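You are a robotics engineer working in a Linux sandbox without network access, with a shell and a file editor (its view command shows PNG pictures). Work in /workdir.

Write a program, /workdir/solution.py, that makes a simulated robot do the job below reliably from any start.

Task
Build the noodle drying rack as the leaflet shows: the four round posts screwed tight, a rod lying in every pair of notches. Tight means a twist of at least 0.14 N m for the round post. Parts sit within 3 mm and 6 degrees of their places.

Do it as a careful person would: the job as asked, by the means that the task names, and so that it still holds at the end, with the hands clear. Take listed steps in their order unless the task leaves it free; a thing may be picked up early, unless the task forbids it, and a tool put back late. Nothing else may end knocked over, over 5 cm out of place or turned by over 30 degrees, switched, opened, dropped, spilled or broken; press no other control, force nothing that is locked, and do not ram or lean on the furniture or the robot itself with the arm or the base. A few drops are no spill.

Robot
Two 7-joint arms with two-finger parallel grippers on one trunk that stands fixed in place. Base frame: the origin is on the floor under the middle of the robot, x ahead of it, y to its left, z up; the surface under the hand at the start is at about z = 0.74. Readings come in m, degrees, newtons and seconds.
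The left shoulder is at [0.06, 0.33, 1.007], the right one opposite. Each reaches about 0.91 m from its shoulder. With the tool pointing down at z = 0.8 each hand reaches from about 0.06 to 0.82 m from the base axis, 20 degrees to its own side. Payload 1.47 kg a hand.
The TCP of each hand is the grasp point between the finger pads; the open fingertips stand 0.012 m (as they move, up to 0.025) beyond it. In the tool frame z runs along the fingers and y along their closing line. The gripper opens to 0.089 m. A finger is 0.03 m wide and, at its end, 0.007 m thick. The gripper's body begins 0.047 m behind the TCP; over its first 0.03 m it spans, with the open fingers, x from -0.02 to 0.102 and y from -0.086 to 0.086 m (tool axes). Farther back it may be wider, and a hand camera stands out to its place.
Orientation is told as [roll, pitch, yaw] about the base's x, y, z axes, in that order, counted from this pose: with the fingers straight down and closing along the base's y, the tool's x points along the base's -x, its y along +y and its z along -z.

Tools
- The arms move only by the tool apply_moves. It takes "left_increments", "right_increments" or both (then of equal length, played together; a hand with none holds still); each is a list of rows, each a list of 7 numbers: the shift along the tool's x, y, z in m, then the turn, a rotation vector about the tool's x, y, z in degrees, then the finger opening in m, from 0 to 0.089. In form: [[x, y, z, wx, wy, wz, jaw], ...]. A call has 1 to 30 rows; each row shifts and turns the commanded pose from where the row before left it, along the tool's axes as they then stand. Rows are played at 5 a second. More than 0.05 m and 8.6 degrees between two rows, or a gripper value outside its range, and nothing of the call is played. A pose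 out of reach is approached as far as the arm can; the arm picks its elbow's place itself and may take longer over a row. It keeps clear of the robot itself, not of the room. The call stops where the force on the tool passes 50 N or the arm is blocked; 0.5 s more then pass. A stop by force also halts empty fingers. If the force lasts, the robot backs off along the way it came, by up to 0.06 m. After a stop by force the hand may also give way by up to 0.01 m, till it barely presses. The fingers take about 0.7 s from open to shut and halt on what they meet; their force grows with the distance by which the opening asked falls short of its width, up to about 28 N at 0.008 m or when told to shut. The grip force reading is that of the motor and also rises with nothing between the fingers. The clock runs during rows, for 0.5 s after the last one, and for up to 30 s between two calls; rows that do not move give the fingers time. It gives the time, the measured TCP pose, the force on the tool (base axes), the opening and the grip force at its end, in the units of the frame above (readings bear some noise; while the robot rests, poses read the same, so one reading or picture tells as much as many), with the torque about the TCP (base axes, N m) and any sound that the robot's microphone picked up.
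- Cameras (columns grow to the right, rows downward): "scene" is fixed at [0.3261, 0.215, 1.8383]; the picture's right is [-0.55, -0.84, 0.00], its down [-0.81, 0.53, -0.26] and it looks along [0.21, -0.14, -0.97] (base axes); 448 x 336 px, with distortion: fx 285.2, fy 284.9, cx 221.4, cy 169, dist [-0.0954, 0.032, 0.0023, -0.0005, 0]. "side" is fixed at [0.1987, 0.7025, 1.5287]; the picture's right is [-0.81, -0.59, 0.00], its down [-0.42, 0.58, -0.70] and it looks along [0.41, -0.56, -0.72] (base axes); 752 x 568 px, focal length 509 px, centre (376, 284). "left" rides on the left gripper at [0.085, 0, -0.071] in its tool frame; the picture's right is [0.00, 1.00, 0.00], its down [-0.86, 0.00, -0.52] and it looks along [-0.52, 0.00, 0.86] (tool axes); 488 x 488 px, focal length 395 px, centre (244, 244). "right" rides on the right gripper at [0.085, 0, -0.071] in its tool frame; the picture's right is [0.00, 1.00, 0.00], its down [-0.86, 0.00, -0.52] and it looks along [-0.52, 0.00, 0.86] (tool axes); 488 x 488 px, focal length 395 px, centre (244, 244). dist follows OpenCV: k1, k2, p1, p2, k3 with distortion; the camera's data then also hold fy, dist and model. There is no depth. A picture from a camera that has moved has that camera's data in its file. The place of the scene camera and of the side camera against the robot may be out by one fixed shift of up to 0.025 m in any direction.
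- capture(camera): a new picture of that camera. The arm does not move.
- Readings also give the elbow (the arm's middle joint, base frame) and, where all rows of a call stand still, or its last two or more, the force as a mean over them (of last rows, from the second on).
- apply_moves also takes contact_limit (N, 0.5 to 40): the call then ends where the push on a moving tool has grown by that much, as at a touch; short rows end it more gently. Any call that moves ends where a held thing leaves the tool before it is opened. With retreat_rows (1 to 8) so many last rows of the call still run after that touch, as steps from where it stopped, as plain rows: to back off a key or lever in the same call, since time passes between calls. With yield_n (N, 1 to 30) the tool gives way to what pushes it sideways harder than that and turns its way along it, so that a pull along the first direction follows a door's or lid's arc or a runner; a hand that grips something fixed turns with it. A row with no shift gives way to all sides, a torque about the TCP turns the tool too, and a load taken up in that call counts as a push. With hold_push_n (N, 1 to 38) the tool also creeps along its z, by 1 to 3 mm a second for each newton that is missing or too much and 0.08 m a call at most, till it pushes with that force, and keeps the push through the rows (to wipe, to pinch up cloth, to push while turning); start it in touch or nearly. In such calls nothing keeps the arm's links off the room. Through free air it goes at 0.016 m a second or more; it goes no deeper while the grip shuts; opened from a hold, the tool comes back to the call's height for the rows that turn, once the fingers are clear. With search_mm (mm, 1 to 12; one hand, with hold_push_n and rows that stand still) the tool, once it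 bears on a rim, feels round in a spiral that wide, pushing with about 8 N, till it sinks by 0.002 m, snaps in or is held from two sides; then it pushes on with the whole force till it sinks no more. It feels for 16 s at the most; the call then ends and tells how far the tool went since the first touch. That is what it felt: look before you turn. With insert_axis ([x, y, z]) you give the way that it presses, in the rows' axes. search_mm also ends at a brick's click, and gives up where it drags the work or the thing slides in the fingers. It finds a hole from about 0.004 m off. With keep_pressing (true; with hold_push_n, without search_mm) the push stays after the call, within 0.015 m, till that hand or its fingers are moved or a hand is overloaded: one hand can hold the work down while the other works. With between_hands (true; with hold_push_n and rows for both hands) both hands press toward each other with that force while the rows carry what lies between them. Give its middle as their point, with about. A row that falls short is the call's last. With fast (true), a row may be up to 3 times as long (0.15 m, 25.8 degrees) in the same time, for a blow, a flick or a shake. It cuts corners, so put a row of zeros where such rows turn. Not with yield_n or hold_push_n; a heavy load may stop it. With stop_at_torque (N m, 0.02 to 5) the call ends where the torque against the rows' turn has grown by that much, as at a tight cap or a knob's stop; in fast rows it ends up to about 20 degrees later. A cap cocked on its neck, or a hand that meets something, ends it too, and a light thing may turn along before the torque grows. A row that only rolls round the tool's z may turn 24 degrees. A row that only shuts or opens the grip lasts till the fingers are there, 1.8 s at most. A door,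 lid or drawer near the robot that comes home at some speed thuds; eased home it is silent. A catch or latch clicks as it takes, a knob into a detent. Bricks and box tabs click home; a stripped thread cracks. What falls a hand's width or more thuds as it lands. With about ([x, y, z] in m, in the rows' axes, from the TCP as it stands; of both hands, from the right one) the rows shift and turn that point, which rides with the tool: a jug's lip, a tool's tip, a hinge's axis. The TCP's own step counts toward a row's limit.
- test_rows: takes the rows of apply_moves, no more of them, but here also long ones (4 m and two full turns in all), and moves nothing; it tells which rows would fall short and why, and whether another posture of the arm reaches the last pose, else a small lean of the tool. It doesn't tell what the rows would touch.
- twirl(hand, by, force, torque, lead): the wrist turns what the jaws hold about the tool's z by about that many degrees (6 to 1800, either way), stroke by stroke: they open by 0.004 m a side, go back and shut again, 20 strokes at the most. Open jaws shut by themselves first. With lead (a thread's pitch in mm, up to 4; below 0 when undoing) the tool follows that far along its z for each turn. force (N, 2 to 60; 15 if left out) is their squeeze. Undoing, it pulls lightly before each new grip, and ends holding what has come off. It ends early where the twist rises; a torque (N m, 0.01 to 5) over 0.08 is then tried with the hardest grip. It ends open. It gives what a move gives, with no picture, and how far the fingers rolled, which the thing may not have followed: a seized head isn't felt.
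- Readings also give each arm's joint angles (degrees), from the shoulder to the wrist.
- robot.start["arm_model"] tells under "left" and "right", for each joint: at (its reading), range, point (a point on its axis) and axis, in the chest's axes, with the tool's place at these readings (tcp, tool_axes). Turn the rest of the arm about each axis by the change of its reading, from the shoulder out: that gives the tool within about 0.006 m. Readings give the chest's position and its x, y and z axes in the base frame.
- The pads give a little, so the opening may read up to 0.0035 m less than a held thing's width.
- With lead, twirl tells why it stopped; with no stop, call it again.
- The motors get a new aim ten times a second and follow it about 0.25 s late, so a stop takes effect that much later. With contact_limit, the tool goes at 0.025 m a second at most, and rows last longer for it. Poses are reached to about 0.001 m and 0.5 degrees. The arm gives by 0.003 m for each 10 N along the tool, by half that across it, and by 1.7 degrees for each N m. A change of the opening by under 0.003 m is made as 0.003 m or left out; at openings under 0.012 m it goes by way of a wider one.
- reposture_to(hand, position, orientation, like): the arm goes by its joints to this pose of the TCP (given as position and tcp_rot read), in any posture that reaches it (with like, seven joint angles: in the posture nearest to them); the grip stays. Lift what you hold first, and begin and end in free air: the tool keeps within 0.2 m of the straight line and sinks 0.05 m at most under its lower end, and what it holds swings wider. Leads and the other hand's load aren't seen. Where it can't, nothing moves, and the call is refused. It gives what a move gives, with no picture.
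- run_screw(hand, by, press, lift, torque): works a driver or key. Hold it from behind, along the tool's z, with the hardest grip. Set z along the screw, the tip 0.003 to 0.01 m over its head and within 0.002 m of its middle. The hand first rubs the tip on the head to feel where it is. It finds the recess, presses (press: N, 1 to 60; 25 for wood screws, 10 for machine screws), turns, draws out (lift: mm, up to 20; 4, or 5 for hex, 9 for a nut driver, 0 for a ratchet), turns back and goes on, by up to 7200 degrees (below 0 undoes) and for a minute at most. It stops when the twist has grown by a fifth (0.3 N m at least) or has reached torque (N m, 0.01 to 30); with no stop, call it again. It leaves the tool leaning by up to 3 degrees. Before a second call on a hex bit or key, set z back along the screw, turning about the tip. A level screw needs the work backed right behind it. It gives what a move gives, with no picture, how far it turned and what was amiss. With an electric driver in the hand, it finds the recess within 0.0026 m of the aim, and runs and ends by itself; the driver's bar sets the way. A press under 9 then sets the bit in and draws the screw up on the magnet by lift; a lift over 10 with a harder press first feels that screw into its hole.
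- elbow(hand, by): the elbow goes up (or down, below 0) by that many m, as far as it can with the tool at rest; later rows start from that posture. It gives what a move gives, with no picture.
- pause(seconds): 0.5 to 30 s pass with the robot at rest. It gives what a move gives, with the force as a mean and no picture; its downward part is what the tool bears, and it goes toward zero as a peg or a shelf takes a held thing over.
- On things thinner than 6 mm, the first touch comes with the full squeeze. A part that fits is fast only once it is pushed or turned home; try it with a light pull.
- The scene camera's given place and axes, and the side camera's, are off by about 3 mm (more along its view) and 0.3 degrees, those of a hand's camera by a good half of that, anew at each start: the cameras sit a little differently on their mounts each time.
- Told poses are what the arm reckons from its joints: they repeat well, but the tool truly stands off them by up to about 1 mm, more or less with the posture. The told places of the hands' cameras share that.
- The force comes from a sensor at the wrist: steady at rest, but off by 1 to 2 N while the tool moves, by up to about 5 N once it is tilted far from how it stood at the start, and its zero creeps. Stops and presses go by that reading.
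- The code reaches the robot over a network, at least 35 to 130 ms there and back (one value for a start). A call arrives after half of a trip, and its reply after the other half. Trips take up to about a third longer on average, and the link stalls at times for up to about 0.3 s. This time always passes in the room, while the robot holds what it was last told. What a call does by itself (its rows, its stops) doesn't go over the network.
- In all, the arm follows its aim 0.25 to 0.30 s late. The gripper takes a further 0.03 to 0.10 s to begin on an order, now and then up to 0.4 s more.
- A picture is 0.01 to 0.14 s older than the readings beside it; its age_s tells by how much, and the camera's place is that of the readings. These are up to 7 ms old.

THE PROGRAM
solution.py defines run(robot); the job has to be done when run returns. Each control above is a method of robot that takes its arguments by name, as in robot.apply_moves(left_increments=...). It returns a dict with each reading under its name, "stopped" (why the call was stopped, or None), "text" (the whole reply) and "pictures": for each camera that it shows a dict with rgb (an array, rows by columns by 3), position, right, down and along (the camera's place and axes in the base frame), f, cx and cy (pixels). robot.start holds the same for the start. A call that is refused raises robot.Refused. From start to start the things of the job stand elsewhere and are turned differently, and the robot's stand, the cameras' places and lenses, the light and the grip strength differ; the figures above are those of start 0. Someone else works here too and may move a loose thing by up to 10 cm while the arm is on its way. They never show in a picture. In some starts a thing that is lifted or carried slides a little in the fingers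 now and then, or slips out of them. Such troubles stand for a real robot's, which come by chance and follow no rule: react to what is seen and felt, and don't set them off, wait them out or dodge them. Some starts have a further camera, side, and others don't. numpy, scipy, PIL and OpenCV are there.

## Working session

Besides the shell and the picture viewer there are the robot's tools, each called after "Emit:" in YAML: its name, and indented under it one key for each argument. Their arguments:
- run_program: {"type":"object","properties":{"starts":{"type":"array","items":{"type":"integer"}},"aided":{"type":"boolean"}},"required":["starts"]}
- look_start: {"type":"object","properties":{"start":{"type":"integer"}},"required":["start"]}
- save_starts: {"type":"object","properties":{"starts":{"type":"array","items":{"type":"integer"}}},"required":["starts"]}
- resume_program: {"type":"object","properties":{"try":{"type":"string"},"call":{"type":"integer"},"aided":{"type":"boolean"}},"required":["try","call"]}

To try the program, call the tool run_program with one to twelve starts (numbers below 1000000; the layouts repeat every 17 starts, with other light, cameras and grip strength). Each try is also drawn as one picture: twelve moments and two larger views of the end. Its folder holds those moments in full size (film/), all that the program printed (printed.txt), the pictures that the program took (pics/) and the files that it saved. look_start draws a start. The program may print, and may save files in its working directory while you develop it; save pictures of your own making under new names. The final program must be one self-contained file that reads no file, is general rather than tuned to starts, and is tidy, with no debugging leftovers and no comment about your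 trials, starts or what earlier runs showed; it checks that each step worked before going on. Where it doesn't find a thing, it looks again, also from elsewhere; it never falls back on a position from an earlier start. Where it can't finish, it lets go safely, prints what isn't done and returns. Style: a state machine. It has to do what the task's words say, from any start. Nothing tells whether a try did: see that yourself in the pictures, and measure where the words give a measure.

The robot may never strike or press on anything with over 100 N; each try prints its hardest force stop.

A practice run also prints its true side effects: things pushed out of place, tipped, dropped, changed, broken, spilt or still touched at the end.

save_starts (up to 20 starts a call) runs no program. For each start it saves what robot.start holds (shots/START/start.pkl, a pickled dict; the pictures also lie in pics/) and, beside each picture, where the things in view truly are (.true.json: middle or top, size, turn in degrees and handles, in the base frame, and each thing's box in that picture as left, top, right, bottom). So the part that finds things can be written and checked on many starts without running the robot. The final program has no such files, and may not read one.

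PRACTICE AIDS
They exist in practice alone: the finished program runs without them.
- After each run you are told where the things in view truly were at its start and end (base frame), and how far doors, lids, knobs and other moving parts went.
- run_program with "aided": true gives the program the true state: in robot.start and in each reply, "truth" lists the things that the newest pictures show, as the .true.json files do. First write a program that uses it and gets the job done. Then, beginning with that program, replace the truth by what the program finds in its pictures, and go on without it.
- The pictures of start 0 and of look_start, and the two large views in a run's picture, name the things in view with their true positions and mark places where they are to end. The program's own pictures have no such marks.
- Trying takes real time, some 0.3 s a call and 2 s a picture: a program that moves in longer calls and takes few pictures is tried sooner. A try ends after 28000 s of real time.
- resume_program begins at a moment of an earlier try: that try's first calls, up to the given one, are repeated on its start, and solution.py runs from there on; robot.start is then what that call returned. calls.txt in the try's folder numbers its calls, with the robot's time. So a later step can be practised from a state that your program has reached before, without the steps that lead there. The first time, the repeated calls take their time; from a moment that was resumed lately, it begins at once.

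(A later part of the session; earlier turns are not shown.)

```bash
cd /workdir; sed -n 1,300p src/g_states.py
```

```text
# ---------------------------------------------------------------- the state machine

class State(enum.Enum):
    START = "raise the hands out of the way"
    SURVEY = "look over the table and find the parts"
    SHIFT_BASE = "slide the base to where its far places can be reached"
    CHOOSE = "take the next place in the leaflet's order and plan for it"
    APPROACH = "go over the part and look at it"
    NUDGE = "sweep the part away from a ledge"
    SHOVE = "push the part out of a narrow place"
    GRASP = "take the part"
    CARRY = "bring it over its place and look at both"
    SEAT = "lower it into its place by feel"
    PUT_DOWN = "lay it on a bare spot instead"
    ADJUST = "shift a seated part to the middle of its place"
    CHECK = "look whether it sits"
    TIGHTEN = "screw a round post down"
    INSPECT = "measure the rack after a step of the leaflet"
    RECOVER = "get clear after a move was stopped"
    FINISH = "take the hands away and report"
    DONE = "return"


SURVEY_POINTS = ((0.50, 0.46), (0.71, 0.46), (0.71, 0.26), (0.50, 0.26), (0.50, 0.06), (0.71, 0.06))
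SLIGHTLY_WOUND, BADLY_WOUND = 22.0, 65.0
SEATING_FORCE = 8.0     # newtons
FULL_TWIST, GOOD_TWIST, LEAST_TWIST = 0.2, 0.17, 0.14       # newton metres
TURNING_GRIP, MOST_TURNS, MOST_STROKES = 0.016, 7, 80
MAX_ATTEMPTS, MAX_SURVEYS, MAX_HALTS = 14, 20, 20


class Builder:
    """Each state is the method of its name, which does its work, checks it and returns the next state."""

    def __init__(self, robot):
        self.robot = robot
        self.arms = [Arm(robot, "right"), Arm(robot, "left")]       # the one at work comes first
        self.scene = Scene()
        self.slot, self.plan, self.purpose = None, None, None       # the purpose is the state that the plan leads to
        self.goal, self.sighting = None, None       # the held part's pose in its slot, and a close look's correction
        self.inspected = 1          # the last step of the leaflet that was seen to be right
        self.surveys, self.fruitless, self.halts, self.shifts = 0, 0, 0, 0

    def run(self):
        state = State.START
        while state is not State.DONE:
            try:
                state = getattr(self, state.name.lower())()
            except Exception as trouble:        # whatever went wrong, the hand has to get clear
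                print(f"stopped while trying to {state.value}: {trouble}")
                self.halts += 1
                if state is State.FINISH:
                    state = self.report()
                else:
                    state = State.RECOVER if self.halts < MAX_HALTS + 5 else State.FINISH

    # ------------------------------------------------------------ moves and looks that several states use

    @property
    def arm(self):
        return self.arms[0]

    def travel(self, goal):
        arm = self.arm
        if self.scene.ground:
            arm.follow(route(self.scene, arm, goal, 0.02 if arm.load else 0.035))
        else:
            arm.move(goal, step=0.035)

    def head_for(self, goal):
        """Travels as near as the arm gets to `goal`, or to a roomy place above it, and relaxes the arm there."""
        arm, scene = self.arm, self.scene
        arm.jaw = arm.jaw if arm.load else JAW_OPEN
        while scene.ground and goal[2, 3] < 1.2 and scene.clearance(arm, goal, JAW_OPEN, scene.obstacles(), arm.load) < 0.045:
            goal = arm.within_reach(shifted(goal, 0.02 * Z))
        with contextlib.suppress(OutOfReach):
            self.travel(goal)
            if SLIGHTLY_WOUND < arm.winding < BADLY_WOUND:
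                arm.unwind()

    def park(self):
        """Takes the hand aside and high up, where even a badly wound arm has room to relax."""
        arm = self.arm
        rotation = hand_rotation(180.0 + 20.0 * arm.side, (15.0, 0.0))
        for _ in range(2):
            self.head_for(pose(np.array([0.42, 0.5 * arm.side, 1.2]) - rotation @ CAMERA, rotation))
            if arm.winding < BADLY_WOUND or arm.pose[2, 3] < 1.1:
                break
            arm.unwind()

    def use(self, arm):
        if arm is not self.arm or arm.winding > BADLY_WOUND:
            self.park()
        if arm is not self.arm:
            self.arms.reverse()

    def snapshot_from(self, camera):
        self.head_for(self.arm.overhead(np.asarray(camera)))
        return self.arm.snapshot()

    def rack_views(self, offsets=((-1, -1), (-1, 1), (1, 1), (1, -1))):
        top = max(part.balls()[:, 2].max() for part in self.scene.rack())
        middle = self.scene.base.middle * (1, 1, 0) + max(top + 0.32, 1.15) * Z - 0.03 * X
        return [self.arm.view(self.snapshot_from(middle + 0.064 * np.array([x, y, 0]))) for x, y in offsets]

    def calibrate(self, snapshots):
        """Finds how the camera sits on the hand, from views of the base with the hand turned three ways."""
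        arm, base = self.arm, self.scene.base
        outward = arm.bearing(base.middle)
        spot = arm.shoulder + min(length((base.middle - arm.shoulder)[:2]), 0.64) * toward(outward)
        arm.move(pose([*spot[:2], 1.05], hand_rotation(180.0 + outward)), step=0.035)
        views = []
        for spin in (-120.0, 0.0, 120.0):
            arm.move(pose([*spot[:2], 0.96], hand_rotation(180.0 + outward + spin)), step=0.035)
            views.append(arm.view())
        arm.rise(0.1)
        views += [arm.view(snapshot) for snapshot in snapshots]
        found = fit([base], views, [], base.pose, [0.003, 0.003, 0, 0, 0, 1.0], mount_spread=[0.0015, 0.0015, 0.004, 0.2, 0.2, 0.2])
        if found.score > FAIR_FIT:
            arm.mount, base.pose = arm.mount @ found.mount, found.motion @ base.pose

    def let_go(self, shape):
        """Opens the fingers and draws them back."""
        arm = self.arm
        arm.jaw, arm.load = HANDLING[shape].opening, None
        tool = released(arm.aim, shape)
        arm.play([tool] * 3)
        arm.move(arm.within_reach(tool @ pose(-0.03 * Z)), step=0.008)
        arm.rise(HOVER - 0.025)

    def lose_sight_of(self, part):
        print(f"a {part.shape.name} is not where it was seen")
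        self.scene.forget(part)
        self.scene.mirages.append(part)
        return State.SURVEY

    # ------------------------------------------------------------ the states

    def start(self):
        for _ in range(2):
            self.arms.reverse()
            self.arm.jaw = JAW_OPEN
            self.arm.rise(max(1.08 - self.arm.pose[2, 3], 0.0))
            self.park()
        return State.SURVEY

    def survey(self):
        scene, first = self.scene, self.scene.ground is None
        if self.surveys == MAX_SURVEYS:
            return State.FINISH
        elsewhere = 0.05 * toward(137.0 * self.surveys) * (self.surveys > 0)
        self.surveys += 1
        snapshots = {}
        for arm in list(self.arms):
            self.use(arm)
            snapshots[arm] = [self.snapshot_from(elsewhere + (x, y * arm.side, 1.19)) for x, y in SURVEY_POINTS]

        def views():
            return [arm.view(snapshot) for arm in self.arms for snapshot in snapshots[arm]]

        if first:
            for arm in self.arms:
                arm.balance = white_balance([picture for picture, _ in snapshots[arm]])
            if not scene.find_base(views()):
                return State.SURVEY
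            for arm in list(self.arms):
                self.use(arm)
                self.calibrate(snapshots[arm])
            scene.take_stock(views())
            scene.ground = Ground(views(), scene.base, scene.loose)
            scene.note_holders()
        else:
            if not scene.refit_rack(views(), 0.004, 1.5) and not scene.find_base(views()):
                return State.SURVEY
            close_views = self.rack_views()
            scene.refit_rack(close_views)
            scene.review(close_views)
            scene.take_stock(views() + close_views)
        missing = {shape.name: scene.missing(shape) for shape in STOCK if scene.missing(shape) > 0}
        self.fruitless = self.fruitless + 1 if missing else 0
        if missing:
            print(f"not found: {missing}")
        return State.SURVEY if 0 < self.fruitless < 3 else State.SHIFT_BASE

    def shift_base(self):
        scene = self.scene
        if self.shifts == 4 or len(scene.rack()) > 1:
            return State.CHOOSE
        for push in itertools.islice(pushes(scene, list(self.arms)), 12):
            self.use(push.arm)
            if self.arm.can_follow([shifted(push.tools[0], LIFT * Z), *push.tools]):
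                break
        else:
            return State.CHOOSE
        self.shifts += 1
        arm = self.arm
        arm.jaw = PUSH_OPENING
        self.travel(arm.within_reach(shifted(push.tools[0], HOVER * Z)))
        if scene.refit_rack([arm.view()]):
            arm.move(shifted(push.tools[0], LIFT * Z))
            if not arm.feel_through(push.tools[0]):
                arm.play(arm.path(push.tools[1:], 0.005, 2.0), contact_limit=30)
                scene.move_rack(arm.pose @ inverse(push.tools[1]))
                arm.move(arm.within_reach(arm.pose @ inverse(push.tools[1]) @ push.tools[0]), step=0.005)
            arm.rise(HOVER)
        views = self.rack_views()
        return State.SHIFT_BASE if scene.find_base(views) and scene.refit_rack(views) else State.SURVEY

    def choose(self):
        scene = self.scene
        unfinished = [slot for slot in scene.slots if not slot.done]
        step = min((slot.step for slot in unfinished), default=scene.slots[-1].step + 1)
        self.inspected = min(self.inspected, step - 1)
        if self.inspected < step - 1:
            return State.INSPECT
        if not unfinished:
            return State.FINISH
        slot = self.slot = max((slot for slot in unfinished if slot.step == step), key=lambda slot: (
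            bool(slot.part or scene.occupants(slot)),
            length(scene.target(slot)[:3, 3] - scene.supplier(self.arms, slot.shape).shoulder)))
        if slot.correction is not None:
            slot.corrections += 1
        elif slot.attempts >= MAX_ATTEMPTS:
            return State.FINISH
        else:
            slot.attempts += 1
            if slot.part:
                return State.TIGHTEN
        for self.purpose, options in self.ways_to_fill(slot):
            for self.plan in itertools.islice(options, 25):
                pick, place = np.array([self.plan.part.pose, self.plan.goal]) @ inverse(self.plan.grip)
                self.use(self.plan.arm)
                if self.arm.can_follow([poised(pick), pick, shifted(place, LIFT * Z), place]):
                    return State.APPROACH
        print(f"{slot}: no way to get a part there")
        if slot.part:
            slot.correction, slot.corrections = None, MAX_CORRECTIONS
            return State.CHOOSE
        slot.attempts += 2
        scene.loose = [part for part in scene.loose if part.shape is not slot.shape]        # they are looked for afresh
        return State.SURVEY

    def ways_to_fill(self, slot):
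        """Groups of plans, each with its purpose; what lies in the slot or astray is moved first."""
        scene, arms, occupants = self.scene, list(self.arms), self.scene.occupants(slot)
        if slot.part:
            yield State.ADJUST, plans(scene, arms, [slot.part], shifted(slot.part.pose, slot.correction)[None], lifting=False)
            return
        goals = scene.target(slot) @ HANDLING[slot.shape].symmetries
        stock = [part for part in scene.loose if part.shape is slot.shape]
        strays = [part for part in stock if scene.is_astray(part)]
        if slot.attempts == 1:      # before the rack grows in the way
            yield State.NUDGE, nudges(scene, arms, stock)
        for parts in [occupants] if occupants else [strays, stock] if 0 < len(strays) < len(stock) else [stock]:
            if len(occupants) <= 1:
                yield State.CARRY, plans(scene, arms, [part for part in parts if part in stock], goals)
            for part in parts:
                yield State.PUT_DOWN, detours(scene, arms, part, None if occupants else goals)
            yield State.NUDGE, nudges(scene, arms, parts)
            for blocker, part in blockers(scene, arms, parts)[:6]:
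                if blocker not in scene.loose:
                    scene.shut_in = part
                yield State.PUT_DOWN, detours(scene, arms, blocker, clear_of=part)
            yield State.SHOVE, shoves(scene, arms, parts)

    def approach(self):
        arm, scene, part = self.arm, self.scene, self.plan.part
        if part.shape is ROD:       # its ends, and the second rail, are out of sight from close by
            if not scene.refit_rack(self.rack_views([(0, 0)])):
                return State.SURVEY
            where = scene.measure(part, [arm.view(self.snapshot_from(part.middle + 0.33 * Z - 0.02 * X))], 0.003, 0.7)
            if where is None:
                return self.lose_sight_of(part)
            part.pose = where
        arm.jaw = self.plan.opening
        self.travel(arm.within_reach(poised(part.pose @ inverse(self.plan.grip), HOVER)))
        if not self.follow_with_eye(part, 0.003):
            return self.lose_sight_of(part)
        return self.purpose if self.purpose in (State.NUDGE, State.SHOVE) else State.GRASP

    def follow_with_eye(self, part, shift):
        """Corrects the part's pose by a close look; tells whether it is there, or may be there behind others."""
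        view = self.arm.view()
        if len(view.outline([part], self.scene.others(part))[0]) < 30:
            return True
        where = self.scene.measure(part, [view], shift, 2.5)
        if where is not None:
            lengthwise = (where[:3, 3] - part.pose[:3, 3]) @ where[:3, 2] if part.shape is ROD else 0.0
            part.pose = shifted(where, -lengthwise * where[:3, 2])
        return where is not None

    def straddle(self):
        """Lowers the fingers to their planned place at the part."""
        arm, pick = self.arm, self.plan.part.pose @ inverse(self.plan.grip)
        if arm.feel_through(arm.within_reach(poised(pick, HOVER - 0.015)), poised(pick), pick):
            if arm.pose[2, 3] - pick[2, 3] > 0.004:
                raise Halted("the fingers met something on the way down")
            arm.rise(0.0015)
```

```bash
cd /workdir; sed -n 301,600p src/g_states.py
```

```text
    def nudge(self):
        arm, part = self.arm, self.plan.part
        across = unit(np.cross(Z, part.pose[:3, 2]))
        way = across * ((self.plan.goal - part.pose)[:3, 3] @ across)
        play = unit(way) * (self.plan.opening - HANDLING[part.shape].width) / 2
        self.straddle()
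        if arm.feel_through(shifted(arm.aim, -0.008 * Z), force=TOUCH - 1.0, step=0.0007):
            arm.rise(0.001)
        start = arm.pose
        arm.feel_through(shifted(arm.aim, way + play), step=0.002)
        arm.move(shifted(arm.aim, -play), step=0.002)
        part.pose = shifted(part.pose, (arm.pose - start)[:3, 3] * (1, 1, 0))
        arm.rise(HOVER)
        return State.CHOOSE if self.follow_with_eye(part, 0.004) else self.lose_sight_of(part)

    def shove(self):
        arm, plan = self.arm, self.plan
        self.straddle()
        arm.feel_through(plan.goal @ inverse(plan.grip), force=SEATING_FORCE)
        arm.rise(HOVER)
        self.scene.forget(plan.part)
        return State.SURVEY

    def grasp(self):
        arm, part, grip = self.arm, self.plan.part, self.plan.grip
        self.straddle()
        if not self.follow_with_eye(part, 0.0015):
            arm.rise(HOVER)
            return self.lose_sight_of(part)
        aside = (part.pose @ inverse(grip) - arm.pose)[:3, 3] @ arm.pose[:3, 1]
        if abs(aside) > 0.001:
            arm.move(arm.aim @ pose(aside * Y))
        arm.set_jaw(0.0)
        if not self.grips(part):
            self.scene.mirages.append(part)
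            arm.set_jaw(self.plan.opening)
            raise Halted("the fingers did not close on the part")
        if self.purpose is not State.ADJUST:
            self.scene.forget(part)
            arm.load = Part(part.shape, inverse(arm.pose) @ part.pose)
            arm.rise(LIFT)
            self.confirm_hold()
        return self.purpose

    def grips(self, part):
        return abs(self.arm.read("width") - HANDLING[part.shape].width) < 0.0045

    def confirm_hold(self):
        if not self.grips(self.arm.load):
            raise Halted("the fingers lost their hold")

    def adjust(self):
        arm, slot = self.arm, self.slot
        start, lifted = arm.pose, shifted(arm.aim, 0.0015 * (slot.shape is ROD) * Z)
        arm.feel_through(lifted, shifted(lifted, slot.correction), force=TOUCH + 2.0, step=0.002)
        slot.part.pose, slot.correction = shifted(slot.part.pose, (arm.pose - start)[:3, 3] * (1, 1, 0)), None
        self.let_go(slot.shape)
        return State.CHECK

    def carry(self):
        arm, scene, slot = self.arm, self.scene, self.slot
        goals = scene.target(slot) @ HANDLING[slot.shape].symmetries
        self.goal = goals[nearest(goals, self.plan.goal)]
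        self.use(arm)
        self.travel(lookout(scene, arm, slot, self.goal @ inverse(arm.load.pose), slot.attempts % 2 == 0))
        view = arm.view()
        self.sighting = scene.sight_rack([view], self.goal[:3, 3], spin=0.5, within=0.12 if slot.shape in STANDING else 0.2)
        if self.sighting is None:
            print("the rack is not where it was")
            views = self.rack_views()
            return self.try_again() if scene.find_base(views) and scene.refit_rack(views) else self.set_aside()
        if slot.shape is ROD:       # a rod that has tipped in the fingers is levelled by the rails
            lengthwise = (self.sighting @ self.goal - self.goal)[:3, 3] @ self.goal[:3, 2]
            self.sighting = shifted(self.sighting, -lengthwise * self.goal[:3, 2])
        elif self.load_has_slid(view) and not self.can_set_down(self.goal):
            return self.set_aside()
        return State.SEAT

    def load_has_slid(self, view):
        """Measures how the part sits in the fingers; tells whether it has slid or tipped there."""
        arm = self.arm
        view.in_hand = view.in_hand[:1]
        held, grip = Part(arm.load.shape, arm.pose @ arm.load.pose), arm.pose @ pose((finger_tip(0.0) - PAD) * Z)
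        best = firm = fit([held], [view], [], grip, [0.001, 0.0007, 0.001, 0.5, 1.0, 0.5])
        for tip, play, margin in ((0, 1.0, 0.03), (0, 4.0, 0.08), *((tip, 4.0, 0.1) for tip in (9, -9, 18, -18, 27, -27))):
            guess = shifted(turned(np.eye(4), grip[:3, 3], grip[:3, 1], tip), -0.004 * Z)
            found = fit([Part(held.shape, guess @ held.pose)], [view], [], grip, [0.004, 0.0007, 0.004, 0.5, play, 0.5])
            sunk = (found.motion @ guess @ grip - grip)[2, 3] < 0.0005
            if sunk and found.score > max(best.score + 0.01, firm.score + margin):
                best = found._replace(motion=found.motion @ guess)
            if play > 1.0 and best.score > 0.6:
                break
        if best.score > FAIR_FIT:
            arm.load.pose = inverse(arm.pose) @ best.motion @ held.pose
        return best is not firm

    def can_set_down(self, goal):
        """Whether the hand can bring its load to the pose `goal` and open there."""
        arm, scene, shape = self.arm, self.scene, self.arm.load.shape
        tool = goal @ inverse(arm.load.pose)
        return (np.isfinite(strain(arm, tool))
                and access(scene, arm, released(tool, shape), HANDLING[shape].opening, scene.obstacles()) > TIGHT)

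    def seat(self):
        arm, slot = self.arm, self.slot
        rest = THREAD if slot.shape is ROUND_POST else 0.0
        goal = shifted(self.sighting @ self.goal, rest * Z)
        place, depth = goal @ inverse(arm.load.pose), slot.entry - rest
        allowed = depth + 0.013 if slot.shape is ROD else min(depth / 2, 0.006)     # a rod may hang low in the fingers

        def gap():
            return (arm.pose @ arm.load.pose - goal)[2, 3]

        top = max((arm.aim - place)[2, 3], depth + 0.02)
        way = [arm.within_reach(shifted(place, height * Z)) for height in (top, *np.linspace(top, depth + 0.006, 4))]
        if not arm.feel_through(*way, force=SEATING_FORCE, step=0.005):
            arm.feel_through(shifted(place, -0.006 * Z), force=SEATING_FORCE, step=0.002)
        if self.grips(slot) and allowed < gap() < depth + 0.004:
            arm.play([arm.aim] * 5, hold_push_n=SEATING_FORCE, search_mm=4, insert_axis=(-arm.pose[2, :3]).tolist())
        self.confirm_hold()
        if gap() > allowed:
            print(f"{slot}: it does not go in")
            arm.rise(LIFT)
            return self.try_again()
        slot.fill(Part(slot.shape, shifted(self.goal, rest * Z)))
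        self.let_go(slot.shape)
        return State.CHECK

    def try_again(self):
        self.slot.attempts += 1
        if self.purpose is State.PUT_DOWN or self.slot.attempts % 4 == 0 or self.halts >= MAX_HALTS:
            return self.set_aside()
        return State.CARRY

    def set_aside(self):
        """Plans to put the held part on a bare spot, a new one after each halt, or else back where it was."""
        arm = self.arm
        held, goal = Part(arm.load.shape, arm.pose @ arm.load.pose), self.plan.part.pose
        places = filter(self.can_set_down, resting_places(self.scene, held, self.plan.goal[:3, :3], held.middle))
        for place in itertools.islice(places, 3 * self.halts, 3 * self.halts + 60, 4):
            tool = place @ inverse(arm.load.pose)
            if arm.can_follow([shifted(tool, LIFT * Z), tool]):
                goal = place
                break
        self.plan, self.purpose = self.plan._replace(goal=goal), State.PUT_DOWN
        return State.PUT_DOWN

    def put_down(self):
        arm = self.arm
        tool = self.plan.goal @ inverse(arm.load.pose)
        self.travel(arm.within_reach(shifted(tool, LIFT * Z)))
        if not arm.feel_through(shifted(tool, 0.006 * Z)):
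            arm.feel_through(shifted(tool, -0.003 * Z), force=TOUCH - 1.0, step=0.001)
        part = Part(arm.load.shape, come_to_rest(arm.load.shape, arm.pose @ arm.load.pose))
        self.scene.loose.append(part)
        self.let_go(part.shape)
        views = [arm.view(self.snapshot_from(part.middle * (1, 1, 0) + (-0.03, aside, 1.19))) for aside in (-0.08, 0.08)]
        return State.CHOOSE if self.scene.locate(part, views, 0.004, 1.5) else self.lose_sight_of(part)

    def check(self):
        slot = self.slot
        where = self.scene.measure(slot.part, [self.arm.view()], 0.002, 1.0)
        if where is None or self.scene.misplacement(slot, Part(slot.shape, where)) > TOLERANCE[slot.shape] + 0.002:
            return State.INSPECT
        return State.CHOOSE

    def tighten(self):
        scene, slot = self.scene, self.slot
        ways = {arm: strokes(scene, arm, slot.part) for arm in self.arms}
        self.use(max(ways, key=lambda arm: len(ways[arm]) * (1 + (arm is self.arm))))
        arm, stroke, opening = self.arm, ways[self.arm], HANDLING[ROUND_POST].opening
        if not stroke:
            return State.SURVEY
        arm.jaw = opening
        self.travel(arm.within_reach(shifted(stroke[len(stroke) // 2], HOVER * Z)))
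        where = scene.measure(slot.part, [arm.view()], 0.002, 0.0)
        if where is None:
            return State.SURVEY
        axis = Part(ROUND_POST, where).middle
        aside = (axis - slot.part.middle) * (1, 1, 0)
        stroke = [shifted(tool, aside - (THREAD / 2 + PITCH * STROKE_STEP * k / 360) * Z) for k, tool in enumerate(stroke)]
        if arm.feel_through(*[arm.within_reach(shifted(stroke[len(stroke) // 2], height * Z)) for height in (0.05, 0.03, 0.0)]):
            raise Halted("the fingers met something on the way down")
        turns, wanted = 0.0, GOOD_TWIST
        for _ in range(MOST_STROKES):
            arm.follow(stroke[nearest(stroke, arm.pose)::-1])
            arm.set_jaw(TURNING_GRIP)
            stopped = arm.play(stroke[1:], stop_at_torque=0.14)
            gripping = arm.twist(axis)
            arm.set_jaw(opening)
            turns += STROKE_STEP * nearest(stroke, arm.pose) / 360
            if gripping - arm.twist(axis) > 0.06 or turns > THREAD / PITCH + (-0.4 if stopped else 0.8):
                slot.tight = self.final_twist(stroke, axis) > wanted
                wanted = max(wanted - 0.01, LEAST_TWIST)
            if slot.tight or turns > MOST_TURNS:
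                break
        if slot.tight:
            slot.part.pose = shifted(slot.part.pose, (scene.target(slot) - slot.part.pose)[2, 3] * Z)
        else:
            print(f"{slot}: it does not get tight")
            slot.attempts += 2
        self.let_go(ROUND_POST)
        return State.CHECK if slot.tight else State.INSPECT

    def final_twist(self, stroke, axis):
        """Turns the post on in small steps, with the hardest grip; returns the largest twist that it took."""
        arm = self.arm
        reached = nearest(stroke, arm.pose)
        first = max(min(reached, len(stroke) - 7), 0)

        def twist_at(angle):
            tool = turned(stroke[first], axis, Z, -angle)
            arm.play(arm.path([tool], 0.01, 7.5) + [tool] * 3)
            return arm.twist(axis)

        arm.follow(stroke[first:reached + 1][::-1])
        unloaded, twists = twist_at(0), {}
        arm.set_jaw(0.0)
        for angle in range(3, min(48, STROKE_STEP * (len(stroke) - first - 1)) + 1, 3):
            twists[angle] = twist_at(angle)
            if twists[angle] - unloaded > FULL_TWIST:
                break
        arm.set_jaw(HANDLING[ROUND_POST].opening)
        peak = max(twists, key=twists.get)
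        return twists[peak] - twist_at(peak)        # the sensor's zero changes with the posture

    def inspect(self):
        scene, count = self.scene, len(self.scene.others())
        views = self.rack_views()
        if not scene.refit_rack(views):
            return State.SURVEY
        scene.review(views)
        self.inspected = min((slot.step - 1 for slot in scene.slots if not slot.done), default=scene.slots[-1].step)
        return State.CHOOSE if len(scene.others()) == count else State.SURVEY

    def recover(self):
        arm = self.arm
        arm.play([arm.aim] * 2)
        if arm.load and arm.read("width") < HANDLING[arm.load.shape].width - 0.0045:
            print(f"a {arm.load.shape.name} slipped out of the fingers")
            arm.load = None
        else:
            self.scene.snags.append(arm.pose)
        if not arm.load and arm.jaw < 0.02:
            arm.set_jaw(arm.read("width") + 0.015)
        arm.rise(0.03 if arm.load else HOVER)
        if not arm.load:
            return State.SURVEY if self.halts < MAX_HALTS else State.FINISH
        self.use(arm)
        return self.try_again()

    def finish(self):
        arm = self.arm
        if arm.load:        # it is lowered until it rests on something
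            with contextlib.suppress(OutOfReach):
                arm.feel_through(shifted(arm.aim, (TABLE - arm.aim[2, 3]) * Z))
            self.let_go(arm.load.shape)
        self.park()
        return self.report()

    def report(self):
        faults = []
        for slot in self.scene.slots:
            if not slot.part:
                faults.append(f"{slot} is missing")
            elif self.scene.misplacement(slot, slot.part) > 0.003:
                faults.append(f"{slot} is out of its place")
            elif slot.shape is ROUND_POST and not slot.tight:
                faults.append(f"{slot} is not tight")
        print("\n".join(f"not done: {fault}" for fault in faults) or "the rack is built")
        return State.DONE


def run(robot):
    Builder(robot).run()
```

```bash
cd /workdir; cat src/d_arm.py; cat dev/truths.txt | head -20; cat dev/chk.py; cat /tmp/r6.txt
```

```text
# ---------------------------------------------------------------- the arms

SHOULDERS = {"left": np.array([0.06, 0.33, 1.007]), "right": np.array([0.06, -0.33, 1.007])}
CAMERA = np.array([0.085, 0.0, -0.071])
JAW_OPEN = 0.089
MAX_ROWS = 30
TOUCH = 4.0             # newtons
MAX_STRETCH = 0.638
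MAX_WRIST_TURN = 125.0
WRIST, FOREARM_RADIUS = 0.247, 0.08        # the wrist lies this far behind the tool point


class Halted(Exception):
    """A move that should have gone through free air did not get there."""


class OutOfReach(Halted):
    """The arm's joints did not let it get there."""


class Arm:
    """One arm with its camera: moves along straight lines and keeps its latest readings."""

    def __init__(self, robot, name):
        self.robot, self.name = robot, name
        self.reading = robot.start
        self.jaw = min(self.read("width"), JAW_OPEN)
        self.side = 1 if name == "left" else -1
        self.shoulder = SHOULDERS[name]
        self.mount, self.balance = np.eye(4), np.ones(3)
        self.load = None        # the part in the fingers, with its pose in the tool frame
        self.aim = self.pose    # the commanded pose, from which the rows count

    def read(self, key):
        return self.reading[f"{self.name}_{key}"]

    @property
    def pose(self):
        attitude = Rotation.from_euler("xyz", self.read("tcp_rot"), degrees=True).as_matrix()
        return pose(self.read("position"), attitude @ FINGERS_DOWN)

    def twist(self, centre):
        """The torque on the tool about the vertical through `centre`, as the sensor reads it."""
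        return self.read("ft_torque")[2] + np.cross(self.pose[:3, 3] - centre, self.read("ft_force"))[2]

    def bearing(self, point):
        return heading(np.asarray(point) - self.shoulder)

    @staticmethod
    def wrist(tool):
        return tool[..., :3, 3] - WRIST * tool[..., :3, 2]

    def stretch(self, tool):
        """Distance from the shoulder to the wrist's joint when the tool stands at `tool`."""
        reach = self.wrist(tool) - self.shoulder
        ahead = np.sum(reach * tool[..., :3, 2], -1)
        return np.hypot(ahead, length(reach - ahead[..., None] * tool[..., :3, 2]) - 0.076)

    def wrist_turn(self, tool):
        """Roughly how far the last joint is from the middle of its range."""
        return wrapped(yaw_of(tool) - self.bearing(self.wrist(tool)) - 180.0)

    def forearm_gap(self, tool, balls):
        """The smallest gap between the forearm, with the elbow on the low side, and any of the balls."""
        wrist = self.wrist(tool)
        back = self.shoulder + 0.6 * (MAX_STRETCH - self.stretch(tool)) * Z - wrist
        share = np.clip((balls[:, :3] - wrist) @ back / (back @ back), 0.0, 1.0)
        return np.min(length(wrist + share[:, None] * back - balls[:, :3]) - balls[:, 3], initial=1.0) - FOREARM_RADIUS

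    def relaxed_joints(self):
        """Roughly the joint angles that give the present pose with the elbow straight up."""
        joints = np.array(self.read("joint angles"))
        joints[::2] = self.side * np.array([-self.bearing(self.wrist(self.pose)), 0.0, 0.0, self.wrist_turn(self.pose)])
        return joints

    @property
    def winding(self):
        """How far the shoulder's joints have drifted from the relaxed posture."""
        return np.abs(self.relaxed_joints() - self.read("joint angles"))[:3].max()

    def unwind(self):
        with contextlib.suppress(self.robot.Refused):
            self.reading = self.robot.reposture_to(hand=self.name, position=self.read("position"),
                                                   orientation=self.read("tcp_rot"), like=self.relaxed_joints().tolist())
            self.aim = self.pose

    def effort(self, tool):
        """How awkward a tool pose is; infinite where the arm cannot take it."""
        stretch, wrist, lean = self.stretch(tool), np.abs(self.wrist_turn(tool)), length(lean_of(tool))
        cost = (np.maximum(stretch - 0.59, 0.0) / 0.03) ** 2 + (wrist / 90.0) ** 2 + (lean / 22.0) ** 2 + lean / 40.0
        return np.where((stretch < MAX_STRETCH) & (wrist < MAX_WRIST_TURN) & (lean < 62.0), cost, np.inf)

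    def within_reach(self, tool):
        """The pose, drawn toward the shoulder as far as it takes to reach it."""
        for _ in range(60):
            if self.stretch(tool) < MAX_STRETCH:
                break
            tool = shifted(tool, -0.004 * toward(self.bearing(tool[:3, 3])))
        return tool

    def overhead(self, camera):
        """The tool pose that puts the camera at this point, looking nearly straight down."""
        outward = self.bearing(camera) / 2
        rotation = hand_rotation(180.0 + outward, 28.0 * toward(outward))
        return self.within_reach(pose(camera - rotation @ CAMERA, rotation))

    def path(self, goals, step, sweep):
        """Poses from here through `goals`; the hand turns the way its last joint allows."""
        poses, start = [], self.aim
        wound = self.side * self.read("joint angles")[6]
        wound += wrapped(self.wrist_turn(start) - wound)
        for goal in goals:
            yaw, lean, shift = yaw_of(start), lean_of(start), goal[:3, 3] - start[:3, 3]
            spin, swing = wrapped(yaw_of(goal) - yaw), lean_of(goal) - lean
            if abs(spin) > 10.0 or length(shift) > 0.1:
                spin += 360.0 * round((self.wrist_turn(goal) - wound - spin) / 360.0)
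            count = int(np.ceil(max(length(shift) / step, (abs(spin) + length(swing)) / sweep, 1.0)))
            poses += [pose(start[:3, 3] + share * shift, hand_rotation(yaw + share * spin, lean + share * swing))
                      for share in np.arange(1, count + 1) / count]
            start, wound = goal, wound + spin + wrapped(self.wrist_turn(goal) - wound - spin)
        return poses

    def rows(self, poses):
        """Increments through `poses`, rounded as the robot rounds them, and the pose that they lead to."""
        rows, aim = [], self.aim
        for goal in poses:
            change = inverse(aim) @ goal
            shift, spin = np.round(change[:3, 3], 4), np.round(rotation_vector(change[:3, :3]), 1)
            rows.append([*shift.tolist(), *spin.tolist(), round(float(self.jaw), 4)])
            aim = aim @ pose(shift, turn(spin))
        return rows, aim

    def can_follow(self, goals):
        rows, _ = self.rows(self.path(goals, 0.5, 60.0))
        reply = self.robot.test_rows(**{f"{self.name}_increments": rows[:MAX_ROWS]})
        return f"{self.name} hand would fall short" not in reply

    def play(self, poses, **options):
        """Goes through `poses`, a row each; returns why it was stopped, or None."""
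        for batch in np.array_split(poses, int(np.ceil(len(poses) / MAX_ROWS))):
            rows, aim = self.rows(batch)
            self.reading = self.robot.apply_moves(**{f"{self.name}_increments": rows}, **options)
            error = inverse(aim) @ self.pose
            on_course = length(error[:3, 3]) < 0.003
            cut_short = self.reading["stopped"] or f"{self.name} hand out of reach" in self.reading["text"]
            if cut_short or "hold_push_n" in options or not (on_course or options):
                trust = 1.0
            else:       # the readings scatter about the commanded pose, so they only slowly correct it
                trust = on_course * min(0.25 + 2.0 * length((aim - self.aim)[:3, 3]), 0.8)
            self.aim = aim @ pose(trust * error[:3, 3], turn(rotation_vector(error[:3, :3]), trust))
            if self.reading["stopped"]:
                return self.reading["stopped"]
            if cut_short and (self.distance_to(poses[-1]) > 0.004 or length(rotation_vector(error[:3, :3])) > 3.0):
                raise OutOfReach("the arm fell short")
        return None

    def distance_to(self, tool):
        return length((tool - self.pose)[:3, 3])

    def follow(self, poses):
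        """Goes through `poses` in free air."""
        stopped = self.play(poses)
        if not stopped and 0.004 < self.distance_to(poses[-1]) < 0.03:
            stopped = self.play(self.path(poses[-1:], 0.015, 5.0))
        if stopped or self.distance_to(poses[-1]) > 0.008:
            raise Halted(stopped or "the arm lags behind")

    def move(self, *goals, step=0.02):
        self.follow(self.path(goals, step, 7.5))

    def rise(self, by):
        with contextlib.suppress(OutOfReach):
            self.follow([self.within_reach(tool) for tool in self.path([shifted(self.aim, by * Z)], 0.012, 7.5)])

    def feel_through(self, *goals, force=TOUCH, step=0.004):
        """Goes slowly through `goals` or up to the first touch; tells whether it was stopped."""
        return bool(self.play(self.path(goals, step, 2.0), contact_limit=force))

    def set_jaw(self, opening):
        self.jaw = opening
        self.play([self.aim])

    def snapshot(self):
        """A picture, and the things at the hand that stand in its way."""
        in_hand = [fingers(self.pose, self.read("width"))]
        if self.load:
            in_hand.append(Part(self.load.shape, self.pose @ self.load.pose))
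        return self.robot.capture(camera=self.name)["pictures"][self.name], in_hand

    def view(self, snapshot=None):
        return View(*(snapshot or self.snapshot()), self.name, self.mount, self.balance)

031_start135|555 -65 170|664 -171 693 -3 446 40 417 -128|678 -86 873 432 -43 873 679 -86 984 432 -45 984|564 -14 994 559 -48 994 553 -82 994 548 -115 994 564 -15 883 558 -48 883 553 -81 883
031_start136|444 44 -85|517 176 348 161 540 -73 371 -88|457 -81 984 434 169 984 433 168 873 457 -81 873|395 40 994 429 43 994 463 47 994 496 49 994 395 38 883 429 42 883 496 48 883
037_start140|447 73 -1|573 156 571 -14 323 159 321 -10|572 72 873 321 75 873 571 72 984 322 76 984|448 126 994 448 91 994 447 57 994 447 23 994 447 124 883 447 91 883 447 57 883
037_start3071|558 25 -87|636 154 467 145 650 -96 481 -105|552 149 873 566 -102 873 552 149 984 566 -101 984|508 21 994 542 24 994 576 26 994 609 27 994 509 21 883 542 24 883 577 25 883
037_start3095|621 -27 169|759 33 728 -133 514 80 482 -87|498 -3 873 743 -49 984 743 -49 873 498 -3 984|630 24 994 624 -9 994 617 -42 994 611 -75 994 630 25 883 624 -9 883 618 -42 883
037_start3060|443 46 -85|516 178 347 163 539 -71 370 -86|432 171 873 456 -79 873 432 170 984 455 -79 984|393 41 994 426 45 994 460 48 994 494 50 994 393 42 883 427 44 883 494 52 883
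037_start3074|571 24 -84|642 157 473 139 669 -92 500 -110|558 147 873 585 -102 873 557 147 984 584 -102 984|520 16 994 553 19 994 588 24 994 622 27 994 521 17 883 555 21 883 588 24 883
037_start3052|623 -19 -10|761 42 732 -125 515 86 486 -81|500 2 873 501 2 984 747 -41 984 748 -40 873|633 31 994 628 -3 994 621 -35 994 616 -69 994 632 30 883 626 -3 883 622 -36 883
037_start147|557 25 -87|635 155 465 145 649 -95 480 -105|551 150 873 566 -100 873 550 150 984 564 -100 984|507 22 994 540 24 994 573 26 994 609 29 994 508 23 883 541 24 883 575 28 883
037_start148|536 -17 -83|606 117 635 -132 437 97 467 -152|522 106 873 552 -142 873 522 106 984 551 -142 984|485 -25 994 519 -20 994 553 -16 994 587 -12 994 487 -23 883 520 -19 883 553 -15 883
037_start149|519 71 -91|605 195 436 197 602 -55 432 -53|522 196 873 518 -54 873 522 195 984 518 -54 984|469 72 994 503 71 994 537 71 994 570 71 994 469 72 883 502 71 883 537 72 883
037_start150|566 26 -86|641 157 472 144 660 -92 491 -105|557 150 873 576 -99 873 555 151 984 576 -99 984|515 20 994 549 23 994 583 26 994 617 29 994 515 22 883 549 23 883 583 28 883
037_start151|539 -22 -83|607 112 639 -136 439 91 471 -157|524 102 873 556 -147 873 524 102 984 556 -147 984|489 -27 994 523 -23 994 557 -19 994 591 -15 994 489 -31 883 522 -25 883 556 -20 883
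037_start152|615 -31 172|750 36 727 -133 502 70 479 -99|491 -14 873 739 -47 873 739 -49 984 491 -14 984|622 19 994 616 -15 994 612 -47 994 608 -81 994 622 19 883 618 -15 883 613 -48 883
"""chk.py < compact truth: name | base x y yaw | posts x y ... | rails x y z ... | rods x y z ...  (mm)"""
import sys,numpy as np
for line in sys.stdin:
    if not line.strip(): continue
    n,b,p,r,d=line.split('|'); f=lambda s,k:np.array(s.split(),float).reshape(-1,k)
    b=f(b,3)[0]; p=f(p,2); r=f(r,3); d=f(d,3)
    best=None
    for yaw in b[2]+np.linspace(-.5,.5,21):
        a=np.radians(yaw); R=np.array([[np.cos(a),np.sin(a)],[-np.sin(a),np.cos(a)]])
        q=(p-b[:2])@R.T; e=q-np.sign(q)*(125,85); c=np.clip(e.mean(0)*0.7,-.5,.5); s=((e-c)**2).sum()
        if best is None or s<best[0]: best=(s,R,c,e-c)
    _,R,c,e=best
    q=(r[:,:2]-b[:2])@R.T-c; er=q-np.sign(q)*(125,0)
    q=(d[:,:2]-b[:2])@R.T-c; N=np.array([-51,-17,17,51]); ed=q-np.c_[0*q[:,0],N[np.abs(q[:,1:]-N).argmin(1)]]
    L=lambda e:np.linalg.norm(e,axis=1)
    print(n,'posts %.1f rails %.1f'%(L(e).max(),L(er).max()),'frames x %.1f'%er[:,0].mean(),'rods',' '.join('%s(%.1f,%.1f)%s'%('U' if z>900 else 'L',x,y,'!' if np.hypot(x,y)>2.5 else '') for (x,y),z in zip(ed,d[:,2])))
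031_start136 7 938 938 False
037_start140 8 873 873 False
031_start135 6 837 837 False
037_start3071 9 996 996 False
037_start3095 8 904 904 False
037_start3060 5 743 743 False
037_start3074 6 793 793 False
```

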